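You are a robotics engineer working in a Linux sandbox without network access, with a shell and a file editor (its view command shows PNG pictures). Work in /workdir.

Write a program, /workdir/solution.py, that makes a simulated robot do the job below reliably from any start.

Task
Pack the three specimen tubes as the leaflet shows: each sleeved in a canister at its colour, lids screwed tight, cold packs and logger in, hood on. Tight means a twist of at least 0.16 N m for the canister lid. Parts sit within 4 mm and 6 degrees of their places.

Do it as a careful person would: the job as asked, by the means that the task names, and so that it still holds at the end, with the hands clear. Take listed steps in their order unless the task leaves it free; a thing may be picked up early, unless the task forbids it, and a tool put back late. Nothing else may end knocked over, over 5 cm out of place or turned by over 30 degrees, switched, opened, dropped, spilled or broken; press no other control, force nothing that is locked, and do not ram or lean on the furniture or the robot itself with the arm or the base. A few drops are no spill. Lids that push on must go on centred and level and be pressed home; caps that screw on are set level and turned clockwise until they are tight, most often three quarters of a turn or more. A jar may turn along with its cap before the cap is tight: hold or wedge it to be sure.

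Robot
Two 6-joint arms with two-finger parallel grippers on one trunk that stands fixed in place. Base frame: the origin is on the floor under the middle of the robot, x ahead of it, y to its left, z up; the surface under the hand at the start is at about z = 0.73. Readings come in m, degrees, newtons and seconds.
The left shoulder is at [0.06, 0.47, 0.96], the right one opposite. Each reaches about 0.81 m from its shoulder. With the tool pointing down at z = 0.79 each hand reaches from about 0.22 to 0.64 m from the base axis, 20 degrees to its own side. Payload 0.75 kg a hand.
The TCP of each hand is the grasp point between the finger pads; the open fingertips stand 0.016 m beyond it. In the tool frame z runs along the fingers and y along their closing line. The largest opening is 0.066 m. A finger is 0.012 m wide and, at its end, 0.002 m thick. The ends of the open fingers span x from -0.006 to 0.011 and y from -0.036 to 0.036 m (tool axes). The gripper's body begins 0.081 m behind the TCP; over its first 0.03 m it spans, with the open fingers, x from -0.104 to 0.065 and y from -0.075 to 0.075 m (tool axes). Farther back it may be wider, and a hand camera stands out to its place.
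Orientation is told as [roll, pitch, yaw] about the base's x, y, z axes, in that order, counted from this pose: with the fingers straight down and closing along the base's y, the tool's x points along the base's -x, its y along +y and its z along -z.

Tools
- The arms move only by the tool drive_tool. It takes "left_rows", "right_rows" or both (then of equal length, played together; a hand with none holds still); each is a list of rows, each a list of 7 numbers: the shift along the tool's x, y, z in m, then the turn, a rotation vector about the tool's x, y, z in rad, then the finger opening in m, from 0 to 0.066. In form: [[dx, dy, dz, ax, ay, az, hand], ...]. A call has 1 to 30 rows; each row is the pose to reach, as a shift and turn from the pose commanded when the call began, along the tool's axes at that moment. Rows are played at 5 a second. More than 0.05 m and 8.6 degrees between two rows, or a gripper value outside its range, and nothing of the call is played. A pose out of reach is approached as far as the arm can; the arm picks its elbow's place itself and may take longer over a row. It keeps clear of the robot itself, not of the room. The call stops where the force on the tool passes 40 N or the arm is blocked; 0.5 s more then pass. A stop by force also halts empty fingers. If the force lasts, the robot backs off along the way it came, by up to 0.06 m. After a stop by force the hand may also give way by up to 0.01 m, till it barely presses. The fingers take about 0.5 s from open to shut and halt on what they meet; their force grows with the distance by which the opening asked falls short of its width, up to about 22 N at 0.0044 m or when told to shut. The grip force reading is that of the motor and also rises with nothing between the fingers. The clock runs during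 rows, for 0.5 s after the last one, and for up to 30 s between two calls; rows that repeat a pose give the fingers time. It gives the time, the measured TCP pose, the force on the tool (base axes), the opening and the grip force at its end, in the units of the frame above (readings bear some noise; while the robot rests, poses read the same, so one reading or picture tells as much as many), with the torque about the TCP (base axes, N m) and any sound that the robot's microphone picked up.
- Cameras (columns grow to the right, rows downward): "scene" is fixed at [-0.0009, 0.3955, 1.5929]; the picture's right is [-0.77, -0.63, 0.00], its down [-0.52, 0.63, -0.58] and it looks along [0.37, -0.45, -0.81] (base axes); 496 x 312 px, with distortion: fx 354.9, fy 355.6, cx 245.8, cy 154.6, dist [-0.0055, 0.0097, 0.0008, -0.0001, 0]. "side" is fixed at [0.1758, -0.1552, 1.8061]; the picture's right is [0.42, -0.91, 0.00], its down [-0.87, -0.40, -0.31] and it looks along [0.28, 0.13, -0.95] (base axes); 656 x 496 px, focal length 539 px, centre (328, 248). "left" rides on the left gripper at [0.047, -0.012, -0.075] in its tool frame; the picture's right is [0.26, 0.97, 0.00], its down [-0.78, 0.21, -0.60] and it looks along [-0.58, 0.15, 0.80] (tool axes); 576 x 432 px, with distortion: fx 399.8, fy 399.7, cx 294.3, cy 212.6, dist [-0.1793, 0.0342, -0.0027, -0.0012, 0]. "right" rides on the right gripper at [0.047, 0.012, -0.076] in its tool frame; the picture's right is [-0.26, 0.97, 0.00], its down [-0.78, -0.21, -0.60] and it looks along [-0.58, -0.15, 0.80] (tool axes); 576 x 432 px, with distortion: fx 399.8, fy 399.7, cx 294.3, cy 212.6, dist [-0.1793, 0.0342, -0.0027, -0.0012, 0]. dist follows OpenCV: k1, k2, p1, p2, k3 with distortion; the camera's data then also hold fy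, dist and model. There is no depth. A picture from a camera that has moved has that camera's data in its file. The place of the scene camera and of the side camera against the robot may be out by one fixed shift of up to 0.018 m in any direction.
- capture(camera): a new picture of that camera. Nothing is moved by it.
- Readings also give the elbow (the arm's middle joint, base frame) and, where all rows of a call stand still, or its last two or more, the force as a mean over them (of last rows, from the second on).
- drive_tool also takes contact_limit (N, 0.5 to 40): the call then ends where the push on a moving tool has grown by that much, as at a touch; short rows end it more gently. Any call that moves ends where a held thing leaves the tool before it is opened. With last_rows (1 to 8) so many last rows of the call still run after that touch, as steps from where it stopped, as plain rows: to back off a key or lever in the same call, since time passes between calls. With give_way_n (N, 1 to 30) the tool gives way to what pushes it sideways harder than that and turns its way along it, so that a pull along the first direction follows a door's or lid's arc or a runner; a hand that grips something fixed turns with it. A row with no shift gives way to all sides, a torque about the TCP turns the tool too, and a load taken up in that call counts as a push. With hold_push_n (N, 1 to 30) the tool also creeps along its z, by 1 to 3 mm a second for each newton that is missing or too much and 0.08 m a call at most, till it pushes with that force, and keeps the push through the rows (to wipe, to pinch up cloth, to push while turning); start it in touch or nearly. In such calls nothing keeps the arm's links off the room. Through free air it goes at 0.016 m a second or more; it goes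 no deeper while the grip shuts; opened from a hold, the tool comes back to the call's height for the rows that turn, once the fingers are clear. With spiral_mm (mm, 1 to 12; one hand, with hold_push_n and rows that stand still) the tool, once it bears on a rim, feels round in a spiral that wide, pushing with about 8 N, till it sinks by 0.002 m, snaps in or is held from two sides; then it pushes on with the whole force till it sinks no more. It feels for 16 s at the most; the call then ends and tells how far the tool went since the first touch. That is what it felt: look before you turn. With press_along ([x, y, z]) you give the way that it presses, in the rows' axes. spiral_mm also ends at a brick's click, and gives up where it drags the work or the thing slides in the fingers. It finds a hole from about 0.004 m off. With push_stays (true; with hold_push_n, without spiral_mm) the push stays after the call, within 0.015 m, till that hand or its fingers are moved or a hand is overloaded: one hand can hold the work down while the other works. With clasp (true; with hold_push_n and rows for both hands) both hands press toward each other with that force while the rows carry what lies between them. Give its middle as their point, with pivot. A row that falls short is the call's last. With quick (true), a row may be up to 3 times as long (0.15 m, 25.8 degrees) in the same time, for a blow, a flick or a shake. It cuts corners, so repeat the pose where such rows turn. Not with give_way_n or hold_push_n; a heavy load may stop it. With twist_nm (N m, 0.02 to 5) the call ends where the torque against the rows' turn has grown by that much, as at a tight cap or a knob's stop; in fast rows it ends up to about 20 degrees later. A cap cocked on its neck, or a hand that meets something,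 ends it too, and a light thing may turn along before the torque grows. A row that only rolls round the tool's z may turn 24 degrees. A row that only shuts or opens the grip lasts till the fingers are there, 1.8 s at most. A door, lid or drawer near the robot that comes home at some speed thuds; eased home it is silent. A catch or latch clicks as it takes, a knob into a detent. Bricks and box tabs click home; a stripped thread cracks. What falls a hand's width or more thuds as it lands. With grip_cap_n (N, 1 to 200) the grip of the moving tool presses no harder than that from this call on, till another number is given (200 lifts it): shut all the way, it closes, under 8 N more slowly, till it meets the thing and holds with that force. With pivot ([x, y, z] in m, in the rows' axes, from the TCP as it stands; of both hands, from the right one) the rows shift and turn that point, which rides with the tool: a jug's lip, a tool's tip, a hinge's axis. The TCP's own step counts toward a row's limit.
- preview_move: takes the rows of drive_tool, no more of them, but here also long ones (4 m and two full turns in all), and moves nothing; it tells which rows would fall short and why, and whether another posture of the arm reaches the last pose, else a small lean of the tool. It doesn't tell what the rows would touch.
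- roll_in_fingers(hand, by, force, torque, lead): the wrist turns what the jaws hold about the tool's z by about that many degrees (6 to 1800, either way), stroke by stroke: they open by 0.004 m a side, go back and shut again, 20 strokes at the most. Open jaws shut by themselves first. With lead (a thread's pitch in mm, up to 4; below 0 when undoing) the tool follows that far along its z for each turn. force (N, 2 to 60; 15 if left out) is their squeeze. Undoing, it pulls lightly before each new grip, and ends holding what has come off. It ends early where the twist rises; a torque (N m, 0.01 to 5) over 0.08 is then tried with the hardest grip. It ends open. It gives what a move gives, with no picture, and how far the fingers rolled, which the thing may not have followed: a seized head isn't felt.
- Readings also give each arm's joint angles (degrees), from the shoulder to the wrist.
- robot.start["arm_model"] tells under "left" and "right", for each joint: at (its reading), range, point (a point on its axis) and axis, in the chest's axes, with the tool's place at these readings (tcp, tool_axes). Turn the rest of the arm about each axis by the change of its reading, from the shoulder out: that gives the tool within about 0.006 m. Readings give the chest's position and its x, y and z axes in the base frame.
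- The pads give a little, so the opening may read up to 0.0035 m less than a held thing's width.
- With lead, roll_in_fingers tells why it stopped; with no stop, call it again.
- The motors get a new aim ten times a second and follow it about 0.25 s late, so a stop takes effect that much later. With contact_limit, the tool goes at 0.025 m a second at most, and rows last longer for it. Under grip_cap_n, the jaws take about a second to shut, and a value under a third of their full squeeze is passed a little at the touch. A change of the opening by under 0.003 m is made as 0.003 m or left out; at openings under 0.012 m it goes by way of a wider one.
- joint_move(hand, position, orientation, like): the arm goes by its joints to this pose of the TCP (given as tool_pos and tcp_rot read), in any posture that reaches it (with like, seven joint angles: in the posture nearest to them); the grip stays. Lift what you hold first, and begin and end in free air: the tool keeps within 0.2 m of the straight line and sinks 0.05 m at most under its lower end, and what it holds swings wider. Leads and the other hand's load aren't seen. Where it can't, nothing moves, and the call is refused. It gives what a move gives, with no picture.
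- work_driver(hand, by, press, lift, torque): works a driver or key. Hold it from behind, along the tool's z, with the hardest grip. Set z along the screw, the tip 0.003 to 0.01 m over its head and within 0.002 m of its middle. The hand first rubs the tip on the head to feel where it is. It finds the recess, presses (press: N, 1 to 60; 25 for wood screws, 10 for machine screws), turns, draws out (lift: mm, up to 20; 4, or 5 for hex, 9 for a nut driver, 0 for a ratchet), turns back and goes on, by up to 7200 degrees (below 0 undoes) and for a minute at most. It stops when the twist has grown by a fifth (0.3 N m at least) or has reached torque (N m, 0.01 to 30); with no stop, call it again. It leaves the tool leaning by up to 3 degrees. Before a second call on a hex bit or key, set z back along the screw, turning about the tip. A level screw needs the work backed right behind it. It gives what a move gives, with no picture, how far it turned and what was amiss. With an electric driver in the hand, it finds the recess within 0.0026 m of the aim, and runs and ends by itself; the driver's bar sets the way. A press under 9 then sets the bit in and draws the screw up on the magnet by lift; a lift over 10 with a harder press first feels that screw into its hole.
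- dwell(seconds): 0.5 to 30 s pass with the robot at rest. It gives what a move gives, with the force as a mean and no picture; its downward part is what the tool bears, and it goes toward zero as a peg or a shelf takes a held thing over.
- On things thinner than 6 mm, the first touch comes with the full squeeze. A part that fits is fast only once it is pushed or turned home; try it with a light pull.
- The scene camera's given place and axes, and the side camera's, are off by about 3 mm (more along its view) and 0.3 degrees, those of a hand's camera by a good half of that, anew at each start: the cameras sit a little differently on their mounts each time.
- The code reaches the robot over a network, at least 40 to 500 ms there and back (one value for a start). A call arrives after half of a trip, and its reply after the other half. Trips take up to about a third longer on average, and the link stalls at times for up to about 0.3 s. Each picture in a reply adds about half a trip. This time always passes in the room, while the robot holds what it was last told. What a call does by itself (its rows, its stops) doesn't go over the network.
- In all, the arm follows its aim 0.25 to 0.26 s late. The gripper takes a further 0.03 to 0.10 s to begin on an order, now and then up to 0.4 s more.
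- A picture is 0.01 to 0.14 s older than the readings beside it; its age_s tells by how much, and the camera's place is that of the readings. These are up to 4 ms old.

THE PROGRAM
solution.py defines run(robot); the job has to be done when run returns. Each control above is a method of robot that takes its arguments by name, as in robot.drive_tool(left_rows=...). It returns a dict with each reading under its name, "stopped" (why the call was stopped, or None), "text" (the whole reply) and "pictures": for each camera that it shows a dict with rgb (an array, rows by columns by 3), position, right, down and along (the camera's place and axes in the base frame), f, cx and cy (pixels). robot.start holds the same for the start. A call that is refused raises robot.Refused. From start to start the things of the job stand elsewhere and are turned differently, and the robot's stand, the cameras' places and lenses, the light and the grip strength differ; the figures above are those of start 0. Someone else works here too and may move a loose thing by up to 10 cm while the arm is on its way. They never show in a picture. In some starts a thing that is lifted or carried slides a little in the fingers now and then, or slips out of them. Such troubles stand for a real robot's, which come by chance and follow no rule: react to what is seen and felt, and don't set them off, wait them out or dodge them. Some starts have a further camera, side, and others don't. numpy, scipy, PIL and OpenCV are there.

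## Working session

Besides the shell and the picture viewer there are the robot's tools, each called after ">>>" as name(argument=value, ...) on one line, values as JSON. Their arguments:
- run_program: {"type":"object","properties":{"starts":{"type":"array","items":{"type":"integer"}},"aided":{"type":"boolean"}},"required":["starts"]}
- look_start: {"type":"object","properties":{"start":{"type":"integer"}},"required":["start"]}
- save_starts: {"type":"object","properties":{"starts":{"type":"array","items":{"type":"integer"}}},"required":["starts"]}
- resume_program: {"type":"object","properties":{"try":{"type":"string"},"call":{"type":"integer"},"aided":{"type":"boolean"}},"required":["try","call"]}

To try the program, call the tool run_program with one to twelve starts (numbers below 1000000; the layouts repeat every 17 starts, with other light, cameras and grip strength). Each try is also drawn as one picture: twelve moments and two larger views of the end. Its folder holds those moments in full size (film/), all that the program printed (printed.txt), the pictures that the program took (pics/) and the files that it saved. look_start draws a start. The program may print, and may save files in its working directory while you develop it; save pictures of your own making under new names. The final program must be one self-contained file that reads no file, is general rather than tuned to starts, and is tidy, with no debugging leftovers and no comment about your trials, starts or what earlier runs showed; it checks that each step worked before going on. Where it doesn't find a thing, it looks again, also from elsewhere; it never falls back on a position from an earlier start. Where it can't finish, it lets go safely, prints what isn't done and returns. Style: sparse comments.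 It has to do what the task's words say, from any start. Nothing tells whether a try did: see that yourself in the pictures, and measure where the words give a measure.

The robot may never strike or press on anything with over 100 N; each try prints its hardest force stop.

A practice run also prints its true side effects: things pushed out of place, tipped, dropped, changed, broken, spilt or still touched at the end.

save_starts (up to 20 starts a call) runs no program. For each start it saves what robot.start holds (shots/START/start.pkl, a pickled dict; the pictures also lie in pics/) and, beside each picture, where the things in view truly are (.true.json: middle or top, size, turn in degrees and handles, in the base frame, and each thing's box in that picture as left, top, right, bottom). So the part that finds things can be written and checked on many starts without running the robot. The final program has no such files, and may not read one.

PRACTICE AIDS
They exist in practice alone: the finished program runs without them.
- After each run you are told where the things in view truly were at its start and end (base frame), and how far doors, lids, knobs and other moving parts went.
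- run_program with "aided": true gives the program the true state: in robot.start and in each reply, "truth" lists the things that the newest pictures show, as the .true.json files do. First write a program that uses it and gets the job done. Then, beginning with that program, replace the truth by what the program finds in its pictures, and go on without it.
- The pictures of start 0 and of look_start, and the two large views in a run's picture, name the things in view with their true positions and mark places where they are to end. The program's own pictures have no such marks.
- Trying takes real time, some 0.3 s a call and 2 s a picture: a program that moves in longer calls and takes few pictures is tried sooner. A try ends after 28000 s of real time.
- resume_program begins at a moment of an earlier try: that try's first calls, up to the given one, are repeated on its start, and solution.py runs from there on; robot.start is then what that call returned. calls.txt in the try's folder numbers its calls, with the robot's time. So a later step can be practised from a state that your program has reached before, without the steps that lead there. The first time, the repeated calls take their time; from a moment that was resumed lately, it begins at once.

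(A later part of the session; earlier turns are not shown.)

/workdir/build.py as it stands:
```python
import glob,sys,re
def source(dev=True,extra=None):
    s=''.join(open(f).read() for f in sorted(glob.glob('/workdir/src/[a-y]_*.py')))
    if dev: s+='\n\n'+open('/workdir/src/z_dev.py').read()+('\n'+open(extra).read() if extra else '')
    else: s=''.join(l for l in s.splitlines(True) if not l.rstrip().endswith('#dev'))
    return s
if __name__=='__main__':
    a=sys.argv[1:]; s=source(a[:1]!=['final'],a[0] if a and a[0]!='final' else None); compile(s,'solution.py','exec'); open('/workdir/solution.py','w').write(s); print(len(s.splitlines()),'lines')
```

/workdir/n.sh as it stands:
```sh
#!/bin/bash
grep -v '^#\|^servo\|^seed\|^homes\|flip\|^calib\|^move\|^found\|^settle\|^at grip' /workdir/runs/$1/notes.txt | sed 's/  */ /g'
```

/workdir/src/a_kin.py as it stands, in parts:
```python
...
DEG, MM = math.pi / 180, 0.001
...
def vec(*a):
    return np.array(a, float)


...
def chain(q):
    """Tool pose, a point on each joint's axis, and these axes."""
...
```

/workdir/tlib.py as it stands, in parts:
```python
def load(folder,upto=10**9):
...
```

```bash
cd /workdir && ./n.sh 007_start4 | cut -c1-170 | head -120
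```

```text
bench (496.0 -56.0 730.0 | yaw 1.0 tilt 0.0) 0.72
STEP finding the parts
search ['sleeve', 'hood'] [-0.28 -0.02 0.15 0.52]
search ['hood'] [-0.28 -0.56 0.15 0.02]
STEP canisters in the pockets
plan canister 2.6 goal
pick canister right 0.69 216 [-0.1 0.6 -0.2 -0.1 0.2 0.9] (-35.5 178.2 40.8 | yaw 68.7 tilt 0.2) tilt 42
grasp canister 45.0
measure canister 1 0.35 286 [ 0.7 2.1 1.5 0.5 0.4 -0.7] (-35.3 178.6 59.1 | yaw 68.0 tilt 0.8)
plan canister 1.5 held goal
put canister right 2 (0.0 -78.0 61.0 | yaw 0.0 tilt 0.0) rise 4 tilt 42
 inside (0.7 0.7 -0.0 | yaw 0.1 tilt 0.2)
measure canister 2 0.29 335 [-3.8 0.3 -1.1 0.7 8.4 1.5] (-3.9 -77.0 104.6 | yaw 1.4 tilt 8.5)
 inside (0.9 0.6 -0.0 | yaw 0.1 tilt 0.3)
measure canister 2 0.26 297 [ 0.5 0.3 0. 0.2 -0.3 1.1] (1.0 -76.6 104.9 | yaw 1.0 tilt 0.4)
 down to 22 miss [-2.86 -0.67 -8.48] [-2.9 -1.1 6.1] None
 inside (1.1 0.7 -0.1 | yaw 0.1 tilt 0.3)
measure canister 2 0.28 320 [-0.9 0.3 0.1 0.6 0.6 1. ] (-0.8 -76.9 104.6 | yaw 0.9 tilt 1.0)
 down to 22 miss [-2.57 -1.44 -8.76] [-0.9 -0.2 4.9] None
 down to 22 miss [-3.19 -0.38 -9.06] [-2.6 -2.7 7.7] None
 down to 22 miss [-1.23 -0.47 -8.28] [-4. -3.7 6.4] None
 down to 22 miss [-1.17 -3. -8.15] [-2.7 -2.1 5.9] None
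 down to 22 miss [-1.98 -3.11 -8.57] [-1.3 -0.2 4.9] None
 inside (1.5 1.0 -0.1 | yaw 0.1 tilt 0.4)
measure canister 2 0.29 348 [ 0. 0.1 -0.1 -0.1 0. 0.7] (-1.0 -77.1 104.2 | yaw 0.7 tilt 0.5)
 down to 22 miss [-2.13 -1.44 -8.48] [-4.6 -2.9 7.7] None
 down to 22 miss [-2.7 0.51 -9.03] [-4.5 -3.5 4.4] None
 down to 22 miss [-1.42 -1.59 -7.94] [-5.1 -4.1 6. ] None
 down to 22 miss [-1.29 -3.15 -8.17] [-1.6 -1.5 4.3] None
 down to 22 miss [-1.88 -1.28 -8.69] [-2.4 -2.3 6.6] None
SETBACK the canister does not go in
plan canister 2.1 held goal
put canister right 2 (0.0 -78.0 61.0 | yaw 0.0 tilt 0.0) rise 4 tilt 51
 inside (1.8 1.4 -0.2 | yaw 0.1 tilt 0.4)
measure canister 2 0.27 362 [ 5.2 -1. 3.5 -1.4 -10.1 -4.2] (6.1 -77.7 109.7 | yaw -4.3 tilt 10.2)
 inside (2.2 1.5 -0.3 | yaw -0.0 tilt 0.4)
measure canister 2 0.43 369 [-0.1 0.1 0.4 -0.4 -0.8 -0.1] (-0.4 -76.9 105.6 | yaw -0.0 tilt 0.7)
 down to 22 miss [-0.35 0.58 -0.23] [ 1.5 2.6 -1.1] None
 down to 4 miss [0.72 0.72 0.33] [ 0. 0.6 -2. ] None
left canister 0.54 220 [-1.2 0.1 -1.4 -0.2 0.8 -0.3]
plan canister 3.9 spot
pick canister left 0.73 118 [ 0.9 0.5 -0.1 -0.1 0.2 -0.9] (-24.2 308.5 40.9 | yaw -5.4 tilt 0.2) tilt 0
grasp canister 0.0
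lose canister (-24.2 308.5 40.9 | yaw -5.4 tilt 0.2)
SETBACK missed the canister
below canister [np.float64(0.65)]
plan canister 4.2 spot
pick canister left 0.72 131 [ 0.1 -0.3 0.1 -0.7 0.3 -1.7] (-24.5 309.4 40.9 | yaw -6.3 tilt 1.7) tilt 12
grasp canister 9.9
lose canister (-24.5 309.4 40.9 | yaw -6.3 tilt 1.7)
SETBACK missed the canister
below canister [np.float64(0.63)]
plan canister 4.3 spot
pick canister left 0.73 122 [ 0. -0.7 -0. -0.5 0.3 -1.6] (-24.8 309.3 40.6 | yaw -6.6 tilt 2.0) tilt 4
gone sleeve (43.7 287.9 46.0 | yaw 0.8 tilt 0.1) 0.08 118
lose sleeve (43.7 287.9 46.0 | yaw 0.8 tilt 0.1)
SETBACK something has been moved
below sleeve [np.float64(0.05)]
search ['sleeve'] [-0.08 0.17 0.15 0.41]
search ['sleeve'] [-0.28 -0.02 0.15 0.52]
search ['sleeve'] [-0.28 -0.56 0.15 0.02]
search ['sleeve'] [-0.28 -0.02 0.15 0.52]
search ['sleeve'] [-0.28 -0.56 0.15 0.02]
plan canister 3.5 spot
pick canister left 0.0 0 [0. 0. 0. 0. 0. 0.] (-24.8 309.3 40.6 | yaw -6.6 tilt 2.0) tilt 2
lose canister (-24.8 309.3 40.6 | yaw -6.6 tilt 2.0)
SETBACK the canister is no longer where it was
below canister [0.0]
search ['canister', 'sleeve'] [-0.14 0.19 0.1 0.43]
search ['canister', 'sleeve'] [-0.28 -0.02 0.15 0.52]
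search ['sleeve'] [-0.28 -0.56 0.15 0.02]
search ['sleeve'] [-0.28 -0.02 0.15 0.52]
search ['sleeve'] [-0.28 -0.56 0.15 0.02]
plan canister 3.6 spot
pick canister left 0.0 0 [0. 0. 0. 0. 0. 0.] (-30.2 310.1 41.0 | yaw 8.0 tilt 0.0) tilt 14
lose canister (-30.2 310.1 41.0 | yaw 8.0 tilt 0.0)
SETBACK the canister is no longer where it was
below canister [0.0]
search ['canister', 'sleeve'] [-0.15 0.19 0.09 0.43]
search ['canister', 'sleeve'] [-0.28 -0.02 0.15 0.52]
search ['canister', 'sleeve'] [-0.28 -0.56 0.15 0.02]
search ['canister', 'sleeve'] [-0.28 -0.02 0.15 0.52]
search ['sleeve'] [-0.28 -0.56 0.15 0.02]
plan canister 3.6 spot
pick canister left 0.0 0 [0. 0. 0. 0. 0. 0.] (-118.6 347.5 41.0 | yaw 42.2 tilt 0.1) tilt 14
lose canister (-118.6 347.5 41.0 | yaw 42.2 tilt 0.1)
SETBACK the canister is no longer where it was
below canister [0.0]
search ['canister', 'sleeve'] [-0.24 0.23 0. 0.47]
search ['canister', 'sleeve'] [-0.28 -0.02 0.15 0.52]
search ['sleeve'] [-0.28 -0.56 0.15 0.02]
search ['sleeve'] [-0.28 -0.02 0.15 0.52]
search ['sleeve'] [-0.28 -0.56 0.15 0.02]
plan canister 4.1 spot
pick canister left 0.71 40 [ 0.7 0.3 0.1 0. -0.1 1.2] (-118.1 348.3 41.1 | yaw 43.6 tilt 0.3) tilt 7
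grasp canister 0.0
lose canister (-118.1 348.3 41.1 | yaw 43.6 tilt 0.3)
SETBACK missed the canister
below canister [0.0]
search ['canister', 'sleeve'] [-0.24 0.23 0. 0.47]
search ['canister', 'sleeve'] [-0.28 -0.02 0.15 0.52]
search ['canister', 'sleeve'] [-0.28 -0.56 0.15 0.02]
search ['canister', 'sleeve'] [-0.28 -0.02 0.15 0.52]
search ['canister', 'sleeve'] [-0.28 -0.56 0.15 0.02]
plan canister 3.4 goal
pick canister left 0.0 0 [0. 0. 0. 0. 0. 0.] (-50.3 369.9 41.0 | yaw 0.0 tilt 0.3) tilt 49
lose canister (-50.3 369.9 41.0 | yaw 0.0 tilt 0.3)
SETBACK the canister is no longer where it was
```

View /workdir/runs/007_start4/film.png

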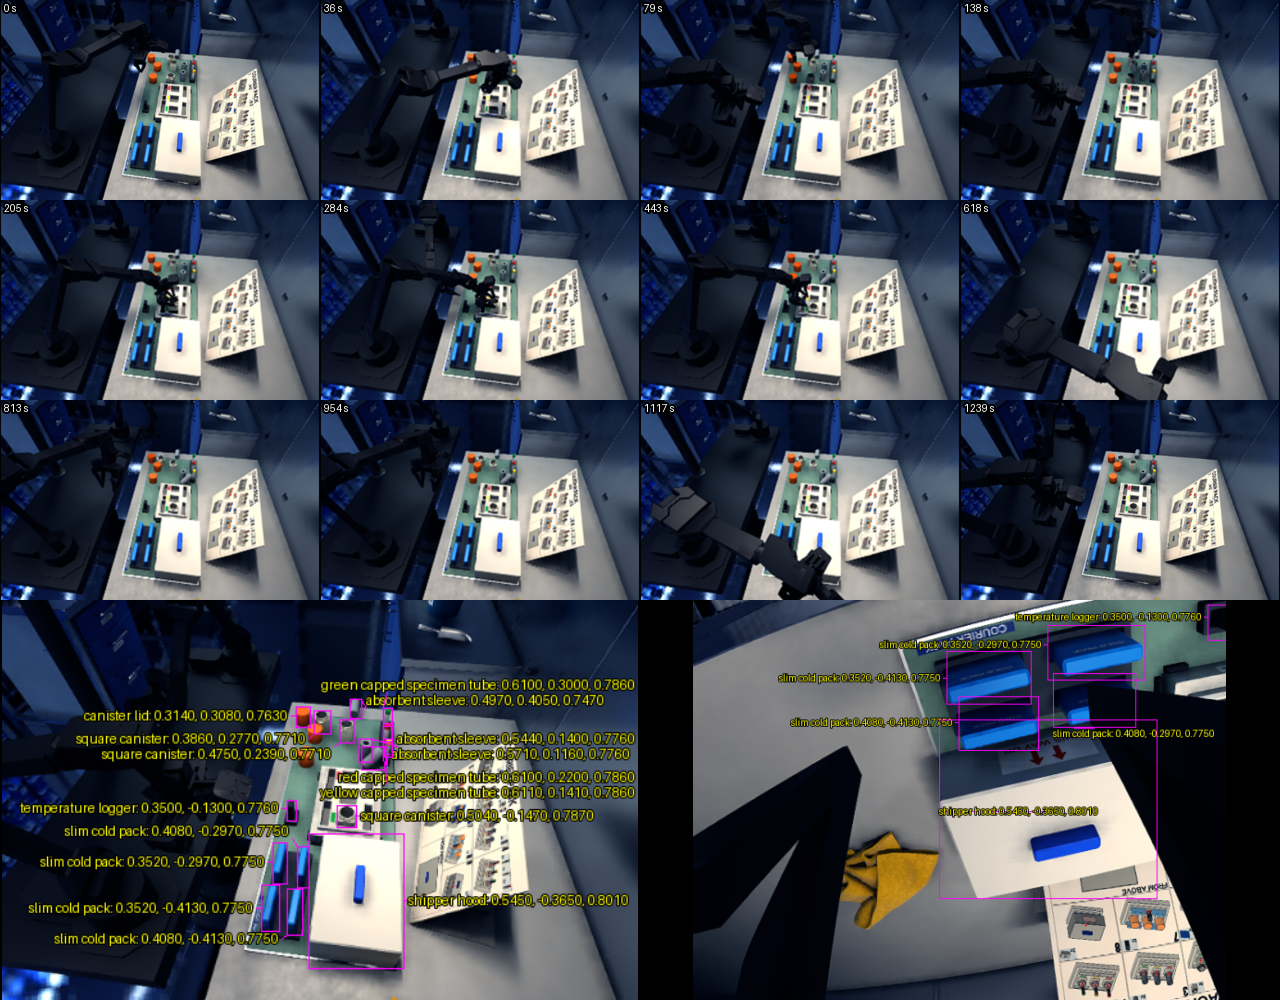

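```bash
cd /workdir && grep -n 'calib' runs/007_start4/notes.txt; grep -n -B12 -A8 'grasp canister 0.0' runs/007_start4/notes.txt | head -60 | cut -c1-170; cat rp.py fz.py fe.py hot.py
```

```text
12:calibrate right True 0.79 [ 44.    42.45 -40.53   9.49  90.17  51.22]
17:calibrate right True 0.81 [32.97 14.91  2.96 18.06 68.44 -0.2 ]
22:calibrate right True 0.78 [54.61 21.19 -6.14 -7.5  58.32 91.21]
27:calibrate right True 0.82 [ 37.82  34.02 -33.83   4.74  99.73  -7.46]
63:calibrate left True 0.84 [-56.25  40.59 -42.13  -3.92  82.22 -51.  ]
68:calibrate left True 0.78 [-43.13  31.63 -23.22 -19.78  72.42  -6.75]
73:calibrate left True 0.79 [-61.57  40.42 -39.44   3.72  67.27 -91.34]
78:calibrate left True 0.77 [-50.25  46.29 -54.57  -0.59  95.76  10.73]
405-left canister 0.54 220 [-1.2  0.1 -1.4 -0.2  0.8 -0.3]
406-plan canister 3.9  spot
407-move left 46 [-29.5   31.21  -4.4   -0.38  60.98  60.79]
408-#142 drive_tool 
409-#143 drive_tool 
410-servo left [  0.2    5.79 -11.27  -0.92   4.94   0.49] [-1.  1.  1. -0. -1.  0.] [ 30.2 -18.6   4.   -1.   -0.1   0. ]
411-#144 capture left
412-pick canister left 0.73 118 [ 0.9  0.5 -0.1 -0.1  0.2 -0.9] (-24.2 308.5 40.9 | yaw -5.4 tilt 0.2) tilt 0
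413-#145 drive_tool 
414-servo left [ -0.17   2.4  -13.51  -0.3    5.06   0.86] [-1.  1.  1.  1. -1.  1.] [ 49.7 -31.3  41.3  -3.2  -5.2  -1. ]
415-at grip [ 49.7 -31.3  41.3  -3.2  -5.2  -1. ] [ 4.9 -3.7 24.5]
416-#146 drive_tool 
417:grasp canister 0.0
418-#147 drive_tool 
419-lose canister (-24.2 308.5 40.9 | yaw -5.4 tilt 0.2)
420-#148 drive_tool 
421-SETBACK missed the canister
422-move left 8 [-26.68  25.15  -7.75   5.03  79.18  52.15]
423-#149 drive_tool 
424-servo left [  0.15   6.67 -11.88  -0.69   4.67   0.42] [ 1. -1.  1.  1.  1. -1.] [ 31.8 -17.1   3.   -0.8  -0.2   0.3]
425-#150 capture left
--
1488-plan canister 4.1  spot
1489-move left 21 [-25.96  19.71  21.3   -8.89  49.74 -66.98]
1490-#527 drive_tool 
1491-servo left [ 50.14 -62.15  19.71 -56.28  75.92  37.77] [-1.  1. -1.  1. -1. -1.] [-247.5   63.8  335.5  -65.2    2.7  -13. ]
1492-#528 capture left
1493-pick canister left 0.71 40 [ 0.7  0.3  0.1  0.  -0.1  1.2] (-118.1 348.3 41.1 | yaw 43.6 tilt 0.3) tilt 7
1494-#529 drive_tool 
1495-#530 drive_tool 
1496-#531 drive_tool 
1497-servo left [ -8.98 -50.21  13.62 -34.28  22.91   8.76] [-1.  1. -1.  1. -0. -1.] [-164.8  -81.1  275.5  -37.7    1.6   -7.1]
1498-at grip [-164.8  -81.1  275.5  -37.7    1.6   -7.1] [ 3.2 -3.6 -0.4]
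1499-#532 drive_tool 
1500:grasp canister 0.0
1501-#533 drive_tool 
1502-lose canister (-118.1 348.3 41.1 | yaw 43.6 tilt 0.3)
1503-#534 drive_tool 
1504-#535 drive_tool 
1505-SETBACK missed the canister
1506-move left 18 [-12.06  11.68  17.8  -25.37  77.57  -1.41]
1507-#536 drive_tool 
1508-servo left [ 28.07 -61.85  10.31 -56.4   47.95 -51.8 ] [-1.  1. -1.  1. -1.  1.] [-272.4   -6.3  326.2  -36.6   18.6   24.7]
# replays a run with its own solution.py, keeping every best_fit (part, pics, poses) for offline work:  rp.py folder
import sys,types
folder=sys.argv[1]; M=types.ModuleType('M'); sys.modules['M']=M; exec(open(folder+'/solution.py').read(),M.__dict__); import copy,pickle,cv2,numpy as np
r=M.Replay(folder); OUT=[]; old=M.Sight.best_fit
def hook(self,part,pics,starts,doubt,enough=.72):
    m=old(self,part,pics,starts,doubt,enough)
    OUT.append(dict(i=r.i,kind=part.kind.name,held=bool(part.holder),T=part.T,starts=starts,doubt=doubt,m=m,parts=[(p.kind.name,p.T,p.placed) for p in self.parts if p is not part],
       pics=[dict(rgb=p.rgb,f=p.f,c=p.c,dist=p.dist,T=p.T,h=p.h,w=p.w,mask=None,sure=p.sure,screens=[([(s.__dict__) for s in b.shape.solids],b.T) for b in p.screens]) for p in pics]))
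    return m
M.Sight.best_fit=hook
R=M.Rec(r)
try: M.main(R) if hasattr(M,"main") else M.run_final(R)
except BaseException as e: print('ended',repr(e))
pickle.dump(OUT,open(folder+'/fits.pkl','wb')); print(len(OUT))
import build,dev,sys; exec(build.source()); exec(open('tlib.py').read())
C=pickle.load(open(sys.argv[1]+'/fits.pkl','rb'))
if len(sys.argv)==2: print([(k,c['kind'][:3],len(c['pics']),round(c['m'],2)) for k,c in enumerate(C)]); sys.exit()
ims=[]
for k in map(int,sys.argv[2:]):
    S,part,pics=fitcase(C[k]); ims+=[zoom(S,part,p,'%d m%.2f col%.2f'%(k,C[k]['m'],S.colour_match(part,[p]))) for p in pics]
sheet(ims)
import build,dev,sys; exec(build.source()); exec(open('tlib.py').read())
f=sys.argv[1]; C=pickle.load(open(f+'/fits.pkl','rb')); r=Replay(f); o=dev.off(int(f.split('start')[1])%17)+[.455,-.07,.73]
for k,c in enumerate(C):
    t=true_of(r,c['i'],c['kind'],c['T'][:3,3],o)
    if k==0: print(t)
    if t: print(k,c['kind'][:3],c['held'],[int(p['sure']) for p in c['pics']],(c['T'][:3,3]-t['centre']+o)/MM,'tilt %.1f true %.1f'%(between(c['T'][:3,2],EZ)/DEG,t['tilt']),(np.array(t['centre'])-o)/MM)
# hot(folder, upto): replays a run with its own solution.py up to a call, then swaps in the current functions and methods
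import sys,types,ast,gc,build
def hot(folder,upto=10**9,patch=True):
    M=types.ModuleType('M'); sys.modules['M']=M; exec(open(folder+'/solution.py').read(),M.__dict__)
    r=M.Replay(folder); r.stop=upto; jobs=[]; old=M.Scout.__init__
    def init(s,*a): jobs.append(s); old(s,*a)
    M.Scout.__init__=init
    try: (M.main if hasattr(M,'main') else M.run_final)(M.Rec(r))
    except BaseException as e: print('ended',r.i,repr(e))
    if patch: swap(M)
    return M,jobs[0],r
def swap(M):
    def run(node,ns): exec(compile(ast.Module([node],[]),'new','exec'),M.__dict__,ns)
    for n in ast.parse(build.source()).body:
        if isinstance(n,ast.FunctionDef): run(n,M.__dict__)
        elif isinstance(n,ast.ClassDef) and hasattr(M,n.name):
            for f in n.body:
                if isinstance(f,ast.FunctionDef): ns={}; run(f,ns); setattr(getattr(M,n.name),f.name,ns[f.name])
        elif isinstance(n,ast.ClassDef) or (isinstance(n,ast.Assign) and not all(hasattr(M,x.id) for t in n.targets for x in ast.walk(t) if isinstance(x,ast.Name))): run(n,M.__dict__)
```

```bash
cd /workdir && python - <<'E'
import pickle,glob,numpy as np
np.set_printoptions(precision=3,suppress=True,linewidth=200)
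st,log=pickle.load(open('runs/007_start4/log.pkl','rb'))
for i in list(range(100,150)):
    n,k,r=log[i]
    if n=='capture': continue
    if 'left_rows' in k or k.get('hand')=='left':
        extra=[l for l in r['text'].split('\n') if not l.startswith(('left_','right_','chest','clock','left joints','right joints'))]
        print(i+1,n,len(k.get('left_rows',[])),r['left_joint angles'],r['left_wrist_force'],r['stopped'],extra)
E
sed -n 280,410p runs/007_start4/notes.txt | grep 'left\|SETB' | cut -c1-150 | head -40
```

```text
127 drive_tool 6 [83.1, 47.3, 0.0, 82.1, -74.5, 57.5, 76.2] [1.4, -7.1, -4.2] None ["left hand out of reach, approached as far as the arm can: row 2 (row 2: the arm would meet the robot's body; short by 0.007 m and 0.0 degrees)"]
142 drive_tool 30 [52.2, 32.7, 0.0, 65.4, -26.8, 71.8, -15.9] [-0.4, 0.3, 2.1] None []
143 drive_tool 18 [29.3, 37.1, 0.0, 74.3, 1.3, 65.9, -61.3] [-1.1, 1.0, -1.0] None []
145 drive_tool 14 [29.5, 40.5, 0.0, 73.9, 1.0, 57.5, -63.0] [4.9, -3.7, 24.5] None []
146 drive_tool 5 [30.4, 39.8, 0.0, 74.1, 1.6, 57.8, -62.7] [-0.7, -3.1, 25.7] None []
147 drive_tool 2 [29.2, 40.2, 0.0, 74.4, 1.4, 57.5, -63.0] [-2.6, 1.0, 24.2] None []
148 drive_tool 12 [29.3, 37.4, 0.0, 74.1, 1.0, 66.1, -61.3] [0.5, 0.2, -1.0] None []
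149 drive_tool 10 [26.5, 31.9, 0.0, 70.3, -4.4, 83.8, -52.6] [5.8, -3.0, 0.5] None []
#90 capture left
#96 capture left
#109 capture left
SETBACK the canister does not go in
move left 4 [-86.77  44.22  -1.31  74.52  59.27 -80.63]
servo left [ 3.69  2.97 -6.5  -0.02 -1.69  4.39] [-1. -1.  1.  1.  1. -1.] [ 32.6 -17.9   0.4  -0.3   0.1   0.3]
#129 capture left
#132 capture left
#141 capture left
left canister 0.54 220 [-1.2  0.1 -1.4 -0.2  0.8 -0.3]
move left 46 [-29.5   31.21  -4.4   -0.38  60.98  60.79]
servo left [  0.2    5.79 -11.27  -0.92   4.94   0.49] [-1.  1.  1. -0. -1.  0.] [ 30.2 -18.6   4.   -1.   -0.1   0. ]
```

```bash
cd /workdir && python - <<'E'
import pickle,glob,numpy as np,re,collections
import build; exec(build.source())
for f in sorted(glob.glob('runs/00[4567]_start*/log.pkl')):
    try: log=pickle.load(open(f,'rb'))[1]
    except Exception as e: print(f,e); continue
    c=0
    for i,l in enumerate(log):
        n,k,r=l[:3]
        if isinstance(r,str): print(f,i,r[:200]); continue
        extra=[l for l in r['text'].split('\n') if l and not l.startswith(('left_','right_','chest','clock','left joints','right joints','stops so far')) and n!='capture']
        extra=[e for e in extra if 'stopped in row' not in e]
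        if extra:
            c+=1
            if c<6: print(f[5:16],i+1,n,str(extra)[:230], r['left_joint angles'] if 'left_rows' in k else r['right_joint angles'])
q=vec(-83.1,47.3,-7.9,74.5,57.5,-76.2)*DEG
T,P,A=chain(q); print(P+[.06,.47,.96],T[:3,3]+[.06,.47,.96],T[:3,:3])
E
```

```text
006_start2/ 272 drive_tool ['heard: thud'] [47.1, 33.8, 0.0, 80.2, -14.1, 59.7, 56.4]
007_start0/ 62 drive_tool ["left hand out of reach, approached as far as the arm can: row 7 (row 7: the arm would meet the robot's body; short by 0.004 m and 1.0 degrees)"] [82.2, 40.6, 0.0, 92.5, -82.4, 57.3, 45.7]
007_start0/ 74 drive_tool ["left hand out of reach, approached as far as the arm can: row 1 (row 1: the arm would meet the robot's body; short by 0.013 m and 2.0 degrees)"] [82.1, 40.8, 0.0, 92.4, -82.8, 57.1, 46.0]
007_start0/ 76 drive_tool ["left hand out of reach, approached as far as the arm can: row 1 (row 1: the arm would meet the robot's body; short by 0.024 m and 8.0 degrees)"] [82.1, 40.8, 0.0, 92.5, -82.8, 57.1, 46.0]
007_start0/ 79 drive_tool ["left hand out of reach, approached as far as the arm can: row 2 (row 2: the arm would meet the robot's body; short by 0.027 m and 6.0 degrees)"] [82.8, 49.2, 0.0, 84.5, -92.0, 56.2, 48.5]
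007_start0/ 80 drive_tool ["left hand out of reach, approached as far as the arm can: row 26 (row 26: the arm would meet the robot's body; short by 0.025 m and 1.0 degrees)"] [80.3, 50.6, 0.0, 64.7, -38.9, 69.0, 28.9]
007_start4/ 127 drive_tool ["left hand out of reach, approached as far as the arm can: row 2 (row 2: the arm would meet the robot's body; short by 0.007 m and 0.0 degrees)"] [83.1, 47.3, 0.0, 82.1, -74.5, 57.5, 76.2]
007_start4/ 167 drive_tool ['left hand out of reach, approached as far as the arm can: row 1 (row 1: the arm is stretched; short by 0.003 m and 0.0 degrees)'] [27.4, 58.8, 0.0, 17.4, -7.2, 104.1, -56.8]
007_start4/ 169 drive_tool ['left hand out of reach, approached as far as the arm can: row 13 (row 13: the arm is stretched; short by 0.007 m and 8.0 degrees)'] [29.9, 56.3, 0.0, 17.6, -0.1, 94.0, -149.7]
007_start4/ 171 drive_tool ['left hand out of reach, approached as far as the arm can: row 2 (row 2: the arm is stretched; short by 0.005 m and 3.0 degrees)'] [30.6, 59.3, 0.0, 13.9, 4.1, 95.1, -162.0]
007_start4/ 174 drive_tool ['left hand out of reach, approached as far as the arm can: row 2 (row 2: joint 6 at its end (1 is at the shoulder); short by 0.008 m and 4.0 degrees)'] [30.7, 47.5, 0.0, 41.4, 7.5, 82.5, -173.1]
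[[ 0.06  0.47  0.96]
 [ 0.06  0.47  0.96]
 [ 0.09  0.21  1.12]
 [ 0.12 -0.02  0.93]
 [ 0.12 -0.02  0.93]
 [ 0.12 -0.02  0.93]] [ 0.29 -0.05  0.83] [[-0.23  0.49  0.84]
 [ 0.75  0.64 -0.17]
 [-0.62  0.59 -0.52]]
```

View /workdir/runs/007_start4/film/08_813s.png

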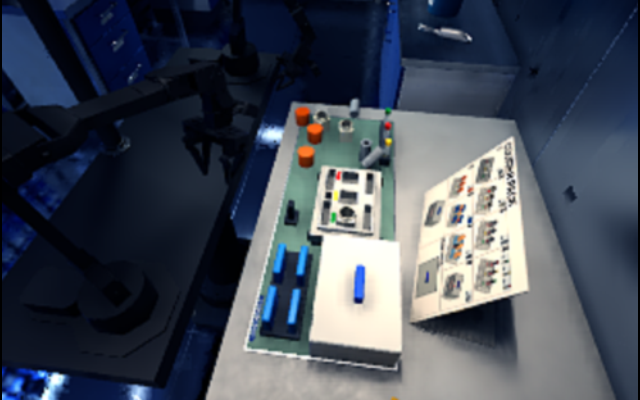

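```bash
cd /workdir && sed -i 's/enough=.72/enough=.04/' rp.py && export OMP_NUM_THREADS=1 && cat tlib.py && (python rp.py runs/007_start4 & python rp.py runs/007_start13; wait) && python fz.py runs/007_start4 && python fe.py runs/007_start4
```

```text
def load(folder,upto=10**9):
    r=Replay(folder); W,_=find_bench(Picture(r.start['pictures']['scene'])); S=Sight(); A={h:Arm(r,h,W) for h in('left','right')}; A['left'].other=A['right']; A['right'].other=A['left']; P={'left':[],'right':[]}
    for i,(n,k,rep) in enumerate(r.log[:upto]):
        if isinstance(rep,str): continue
        if n!='capture': [a.read(rep) for a in A.values()]
        elif k['camera'] in A:
            a=A[k['camera']]; pic=Picture(r.reply(i)['pictures'][a.name]); a.sharpen(pic.read@inv(a.read_mount),.01); S.place_camera(pic,a); P[a.name].append(pic)
    s=int(folder.split('start')[1])%17; truth=r.start.get('truth') or dev.truth(s)
    return S,A,P,dev.off(s)+[.455,-.07,.73],truth
def err(p,truth,o):
    T=[t for t in truth if p.kind.name.split()[0] in t['name'].split() and (p.kind is LID)==('lid' in t['name'])]
    if not T: return '?'
    t=min(T,key=lambda t:norm(t['centre']-o-p.at)); d=norm(t['centre']-o-p.at)/MM
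    if d>25 and p.kind is LID: return '(m%.2f)'%p.merit
    dy=(math.atan2(p.T[1,0],p.T[0,0])/DEG-t['yaw']+45)%90-45; dt=between(p.T[:3,2],EZ)/DEG-t['tilt']
    return '%.1f'%d+('y%.0f'%dy if abs(dy)>1.5 and not p.kind.round else '')+('t%.0f'%dt if abs(dt)>1.5 else '')+'(m%.2f)'%p.merit
KINDS={k.name:k for k in NEEDED}
def fitcase(c):
    S=Sight(); S.parts=[Part(KINDS[n],T) for n,T,_ in c['parts']]; part=Part(KINDS[c['kind']],c['T']); S.parts.append(part); pics=[]
    for d in c['pics']:
        p=Picture.__new__(Picture); p.__dict__.update(d); scr=[]
        for sol,T in d['screens']:
            ss=[]
            for x in sol: s=Solid.__new__(Solid); s.__dict__.update(x); ss.append(s)
            scr.append(Body(Shape(ss),T))
        p.screens=scr; pics.append(p)
    return S,part,pics
def zoom(S,part,pic,txt='',size=380,dots=True):
    uv=pic.project(apply(part.T,part.shape.corners)); uv=np.clip(uv,0,(pic.w,pic.h)); c=(uv.max(0)+uv.min(0))/2; k=min(3,size*.8/max(np.ptp(uv,axis=0).max(),1))
    A=np.array([[k,0,size/2-c[0]*k],[0,k,size/2-c[1]*k]]); im=cv2.warpAffine(pic.rgb[...,::-1].copy(),A,(size,size),flags=cv2.INTER_CUBIC)
    o=Outline(pic,S.bodies(pic,part),[part],4.0)
    if len(o) and dots:
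        o.search(pic,4); tr=o.pull(np.zeros(len(o)),0.5+o.blur)[1]
        for u,t in zip(o.uv,tr): cv2.circle(im,tuple(np.round(A@np.r_[u,1]).astype(int).tolist()),1,(0,int(255*min(t/.8,1)),int(255*(1-min(t/.8,1)))),-1)
    cv2.putText(im,txt,(3,14),0,.5,(0,255,255)); return im
def sheet(ims,n=4,f='v/a.png'):
    ims=ims+[0*ims[0]]*(-len(ims)%n); cv2.imwrite(f,np.vstack([np.hstack(ims[i:i+n]) for i in range(0,len(ims),n)]))
def true_of(r,i,name,near,o):
    for j in range(i-1,max(i-3,0),-1):
        T=[t for t in r.log[j][2].get('truth',[]) if name.split()[0] in t['name'].split() and (name=='lid')==('lid' in t['name']) and norm(t['centre']-o-near)<.02]
        if T: return T[0]
Stopped (the canister is no longer where it was). Not done: canisters in the pockets, sleeves in the canisters, tubes in the sleeves, lids screwed tight, cold packs in, logger in, hood on.
8
Stopped (stopped in row 15 (right hand): the held thing left the tool; the commanded pose is now the measured one). Not done: lids screwed tight, cold packs in, logger in, hood on.
49
[(0, 'can', 1, np.float64(0.35)), (1, 'can', 2, np.float64(0.29)), (2, 'can', 2, np.float64(0.26)), (3, 'can', 2, np.float64(0.28)), (4, 'can', 2, np.float64(0.29)), (5, 'can', 2, np.float64(0.27)), (6, 'can', 2, np.float64(0.43)), (7, 'can', 2, np.float64(0.54))]
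{'name': 'square canister', 'centre': [0.469, 0.107, 0.789], 'size': [0.046, 0.046, 0.066], 'yaw': -111.0, 'tilt': 0, 'foot_top_z': [0.756, 0.822]}
0 can True [1] [0.68 1.62 0.14] tilt 0.8 true 0.0 [-36. 177.  59.]
1 can True [0, 1] [-4.95  0.01 -2.41] tilt 8.5 true 1.0 [  1. -77. 107.]
2 can True [0, 1] [-3.95  0.36 -3.13] tilt 0.4 true 9.0 [  5. -77. 108.]
3 can True [0, 1] [-4.8   1.12 -3.36] tilt 1.0 true 8.0 [  4. -78. 108.]
4 can True [0, 1] [-4.99  0.88 -2.85] tilt 0.5 true 9.0 [  4. -78. 107.]
5 can True [0, 1] [1.12 0.29 0.7 ] tilt 10.2 true 9.0 [  5. -78. 109.]
6 can True [0, 1] [0.64 0.06 0.55] tilt 0.7 true 1.0 [ -1. -77. 105.]
7 can False [1, 1] [ 1.61  0.62 -1.43] tilt 0.8 true 0.0 [ -1. -77.  57.]
```

```bash
cd /workdir && ./n.sh 007_start13 | sed '/STEP lids/,$d' | grep -v ' inside\|^plan' | cut -c1-130 | grep -B4 -A3 'SETBACK\|again\|press' | head -90
```

```text
 down to 0 miss [-0.69 -1.38 -0.08] [ 0.7 -1. -0.6] None
left canister 0.61 237 [-0.4 1. -1.1 -1.6 -0.1 0.1]
pick canister right 0.13 196 [-8.3 0.7 -0.4 -0.4 -0.5 0.2] (-168.7 26.6 39.6 | yaw 0.3 tilt 2.0) tilt 2
lose canister (-160.4 26.0 39.9 | yaw 0.1 tilt 1.6)
SETBACK the canister is no longer where it was
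below canister [np.float64(0.08), np.float64(0.08)]
search ['canister'] [-0.28 -0.02 -0.04 0.15]
pick canister right 0.59 249 [ 0.4 -0.2 -0.7 -0.3 0.2 -0.3] (-149.4 -1.7 40.3 | yaw -3.7 tilt 0.5) tilt 14
--
measure canister 2 0.34 484 [ 1.2 0.2 -0.5 -1.1 -1.2 -0.6] (1.4 0.4 109.4 | yaw -90.8 tilt 2.0)
 down to 22 miss [-1.13 2.17 -0.1 ] [-3.3 -3.6 -1.7] None
 down to 4 miss [-0.86 1.44 0.69] [-2.1 -2.6 -0.5] None
left canister 0.35 234 [ 0.4 0.1 -1.4 -0.2 -1.1 -0.2]
left again canister 0.51 448 [-0.2 0.3 -1. 0.6 0. -0.3]
pick canister left 0.65 227 [ 0.2 -0.8 -0.4 0.4 0.1 0.1] (-50.0 369.4 40.6 | yaw 0.2 tilt 0.4) tilt 28
grasp canister 44.9
measure canister 1 0.27 361 [ 0.3 -0.1 0.2 -2.9 -0.5 -0.9] (-51.1 368.9 61.1 | yaw -0.8 tilt 2.7)
--
pick green tube left 0.73 64 [ 0. 1.5 1.3 -0.1 -0.3 -0. ] (105.1 371.8 57.3 | yaw -90.1 tilt 0.3) tilt 56
grasp green tube 17.3
measure green tube 1 0.67 80 [ 0.6 1.4 0.5 -1.2 -0.6 -0.1] (104.2 373.2 100.9 | yaw -90.3 tilt 1.4)
lose green tube (20.3 239.9 52.9 | yaw 59.6 tilt 1.3)
SETBACK no green tube can be brought
below green tube [np.float64(0.56)]
pick green tube left 0.7 75 [ 1.4 1.5 1.5 -0.1 -0.2 0.2] (22.2 244.6 53.1 | yaw 59.7 tilt 0.8) tilt 57
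grasp green tube 17.0
measure green tube 1 0.48 93 [ 1.5 2. 0.1 -0.4 -0.5 -0.1] (22.3 246.4 72.6 | yaw 59.5 tilt 0.9)
lose green tube (19.7 240.5 52.8 | yaw -120.7 tilt 0.9)
SETBACK no green tube can be brought
below green tube [np.float64(0.58)]
pick green tube left 0.67 72 [ 1.4 1.5 1.4 -0. -0.2 0.1] (21.9 244.8 53.1 | yaw -120.5 tilt 1.0) tilt 57
grasp green tube 17.0
measure green tube 1 0.58 93 [-0.2 -3.7 -0.4 -3.9 0.3 -0.1] (20.5 241.0 72.8 | yaw -120.9 tilt 4.9)
lose green tube (-19.6 200.3 52.4 | yaw -121.0 tilt 5.1)
SETBACK no green tube can be brought
below green tube [np.float64(0.58)]
pick green tube right 0.68 82 [-1.3 -1.5 0.5 -0.2 -0.2 0. ] (-21.6 201.4 52.3 | yaw -120.9 tilt 0.5) tilt 49
grasp green tube 17.0
```

```bash
cd /workdir && export OMP_NUM_THREADS=1 && python fz.py runs/007_start4 0 1 6 7 2 && cat src/b_shape.py | sed -n 120,304p
```

```text
    @property
    def at(self):
        return self.T[:3, 3]


def clearance(pts, radii, bodies, limit=0.05):
    """Least distance of each set of spheres from the bodies, up to limit."""
    least = np.full(pts.shape[:-1], limit)
    for body in bodies:
        local = (pts - body.T[:3, 3]) @ body.T[:3, :3]
        near = np.maximum(body.shape.lo - local, local - body.shape.hi).max(-1) - radii < limit
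        if near.any():
            d = np.min([solid.distance(local[near]) for solid in body.shape.solids], 0)
            least[near] = np.minimum(least[near], d - np.broadcast_to(radii, near.shape)[near])
    return least.min(-1)


def trace(bodies, eye, dirs):
    """Distance, colour and index of the nearest body along each ray (-1 for none)."""
    far, colour, who = np.full(len(dirs), np.inf), np.zeros((len(dirs), 3)), np.full(len(dirs), -1)
    for k, body in enumerate(bodies):
        to = apply(body.T, body.shape.middle) - eye
        rays = np.flatnonzero(to @ to - np.maximum(dirs @ to, 0) ** 2 < body.shape.radius ** 2)
        if len(rays):
            t, c = body.shape.trace(body.T, eye, dirs[rays])
            m = t < far[rays]
            far[rays[m]], colour[rays[m]], who[rays[m]] = t[m], c[m], k
    return far, colour, who


# ---------------------------------------------------------------- pictures

TONE_AXES = np.array([[1 / 3, 1 / 3, 1 / 3], [1.0, -1.0, 0.0], [0.5, 0.5, -1.0]])


def tone(rgb):
    """Log brightness and two log colour ratios."""
    return np.log(np.maximum(rgb, 0) + 20.0) @ TONE_AXES.T


class Picture:
    def __init__(self, data):
        self.rgb = np.ascontiguousarray(data['rgb'], np.uint8)
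        self.h, self.w = self.rgb.shape[:2]
        self.f = vec(data['f'], data.get('fy', data['f']))
        self.c = vec(data['cx'], data['cy'])
        self.dist = np.asarray(data.get('dist', np.zeros(5)), float)
        u, _, vt = np.linalg.svd(np.array([data['right'], data['down'], data['along']], float).T)
        self.read = pose(data['position'], u @ vt)
        self.T = self.read
        self.screens, self.mask = [], None

    def bend(self, xy):
        k1, k2, p1, p2, k3 = self.dist
        x, y = xy[..., 0], xy[..., 1]
        r = x * x + y * y
        g = 1 + r * (k1 + r * (k2 + r * k3))
        return np.stack([x * g + 2 * p1 * x * y + p2 * (r + 2 * x * x),
                         y * g + p1 * (r + 2 * y * y) + 2 * p2 * x * y], -1)

    def project(self, pts, T=None):
        """Pixels of points; far outside the picture for what lies beside or behind the camera."""
        T = self.T if T is None else T
        p = (pts - T[:3, 3]) @ T[:3, :3]
        xy = p[..., :2] / np.maximum(p[..., 2:], 1e-4)
        wild = (np.abs(xy).max(-1) > 1.25) | (p[..., 2] < 0.01)
        return np.where(wild[..., None], -999.0, self.bend(np.clip(xy, -2, 2)) * self.f + self.c)

    def rays(self, uv):
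        want = (np.asarray(uv, float) - self.c) / self.f
        xy = want.copy()
        for _ in range(10):
            xy += want - self.bend(xy)
        d = np.c_[xy, np.ones(len(xy))]
        return unit(d) @ self.T[:3, :3].T

    def within(self, uv, margin=2):
        u, v = uv[..., 0], uv[..., 1]
        return (u > margin) & (u < self.w - 1 - margin) & (v > margin) & (v < self.h - 1 - margin)

    def sample(self, uv, image=None):
        """Colours at pixels given as rows by columns by 2."""
        uv = uv.astype(np.float32)
        return cv2.remap(self.rgb if image is None else image, uv[..., 0], uv[..., 1],
                         cv2.INTER_LINEAR, borderMode=cv2.BORDER_REPLICATE).astype(np.float32)


class Outline:
    """Points on the edges of the chosen bodies that should show in a picture, with the colour step across each."""

    def __init__(self, pic, bodies, chosen, pitch=5.0):
        eye = pic.T[:3, 3]
        pts, along, owner = [], [], []
        for body in chosen:
            ends = body.shape.lines(body.T, eye)
            d = ends[:, 1] - ends[:, 0]
            mid = ends.mean(1) - eye
            seen = norm(np.cross(d, mid)) / np.maximum(norm(mid), 0.05) ** 2 * pic.f[0]
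            total = np.r_[0, np.cumsum(seen / pitch)]
            at = np.arange(0.5, total[-1])
            i = np.searchsorted(total, at) - 1
            pts.append(ends[i, 0] + d[i] * ((at - total[i]) / (total[i + 1] - total[i]))[:, None])
            along.append(unit(d[i]))
            owner.append(np.full(len(i), bodies.index(body)))
        self.pts, along, self.owner = map(np.concatenate, (pts, along, owner))
        self.uv = pic.project(self.pts)
        self.normal = unit((pic.project(self.pts + 1e-4 * along) - self.uv)[:, ::-1] * (-1, 1))
        self.keep(pic.within(self.uv, 4))
        n = len(self.pts)
        rays = pic.rays(np.vstack([self.uv + s * self.normal for s in (-0.7, 0.7, -2.0, 2.0)]))
        far, colour, who = trace(bodies, eye, rays)
        far, who, shade = far.reshape(4, n), who.reshape(4, n), tone(colour).reshape(4, n, 3)
        reach = norm(self.pts - eye)
        slack = 0.0015 + 3 * reach / pic.f[0]
        slop = np.array([b.slop for b in bodies] + [0.0], float)
        self.scale = pic.f[0] / reach
        self.blur = np.hypot(slop[self.owner] * self.scale, 0.6)
        self.step = shade[1] - shade[0]
        self.sides, self.inner = shade[2:].transpose(1, 0, 2), (who[2:] == self.owner).T
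        mine = who[:2] == self.owner
        slack = slack + mine * np.array([b.shape.round for b in bodies])[self.owner] * np.sqrt(0.05 / self.scale)
        own = mine & (np.abs(far[:2] - reach) < slack)
        clean = norm(shade[3] - shade[2] - self.step) < 0.8 * norm(self.step)
        screened = np.isnan(slop[who]) & (far < reach)
        self.keep(own.any(0) & (far[:2] > reach - slack).all(0) & ~screened.any(0) & clean
                  & (norm(self.step) > 0.16))

    def __len__(self):
        return len(self.pts)

    def keep(self, mask):
        for name, value in vars(self).items():
            setattr(self, name, value[mask])

    def search(self, pic, reach):
        """For each point the offsets (px) of edges across it and how well each matches."""
        offsets = np.arange(-int(reach) - 2, int(reach) + 2.1, 0.5)
        line = self.uv[:, None] + offsets[None, :, None] * self.normal[:, None]
        tangent = self.normal[:, None, ::-1] * (1, -1)
        rgb = sum(pic.sample(line + s * tangent) for s in (-1.5, 0, 1.5)) / 3
        shade = tone(rgb)
        step = shade[:, 8:] - shade[:, :-8]
        size, want = norm(step), norm(self.step)[:, None]
        agree = np.einsum('nkc,nc->nk', step, self.step) / (size * want + 1e-9)
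        match = np.clip(size / (0.1 + 0.3 * want), 0, 1) ** 2 * np.clip(0.4 + 0.6 * agree, 0.03, 1) ** 2
        root = np.sqrt(rgb + 4)
        slope = norm(root[:, 5:-1] - root[:, 1:-5])
        a, b, c = slope[:, :-2], slope[:, 1:-1], slope[:, 2:]
        match = np.where((b >= a) & (b > c) & pic.within(line[:, 4:-4]), match, 0)
        where = offsets[4:-4] + 0.25 * np.clip((c - a) / (2 * b - a - c + 1e-9), -1, 1)
        best = np.argsort(-match, axis=1)[:, :6]
        self.found, self.match = np.take_along_axis(where, best, 1), np.take_along_axis(match, best, 1)

    def pull(self, at, spread):
        """Offset from at to the edge that each point most likely belongs to, and the trust in it."""
        miss = self.found - at[:, None]
        like = self.match * np.exp(-0.5 * (miss / spread[:, None]) ** 2)
        total = like.sum(1) + 1e-12
        return (like * miss).sum(1) / total, like.max(1) / (total + 0.15)

    def rates(self, pic, centre):
        """Pixels along the normal for a nudge of the points about centre."""
        g = np.sum((pic.project(self.pts + 1e-5 * EYE[:, None]) - self.uv) * self.normal, 2).T / 1e-5
        return np.c_[g, np.cross(self.pts - centre, g)]


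def align(terms, prior, offset, doubt):
    """The nudge that lays outlines on their edges, the information in them and the support of each point.

    terms are (outline, rates, picture); the pose is offset from where prior (an information matrix) has it,
    and doubt (a covariance) is how far off it may be.
    """
    spreads = [np.sqrt(np.einsum('ni,ij,nj->n', J, doubt, J)) for _, J, _ in terms]
    for (outline, _, pic), spread in zip(terms, spreads):
        outline.search(pic, min(40, 4 + 2.5 * np.percentile(spread, 80)))
    d = np.zeros(6)
    for share in (1, 0.7, 0.5, 0.35, 0.25, 0.2):
        A, b = np.zeros((6, 6)), -prior @ (offset + d)
        for (outline, J, _), spread in zip(terms, spreads):
            width = np.hypot(share * spread, outline.blur)
            miss, trust = outline.pull(J @ d, 1.3 * width)
            w = trust / width ** 2 / 6
            A, b = A + J.T @ (J * w[:, None]), b + J.T @ (w * miss)
        d += np.linalg.solve(A + prior, b)
    return d, A, np.concatenate([o.pull(J @ d, 0.5 + o.blur)[1] for o, J, _ in terms])
```

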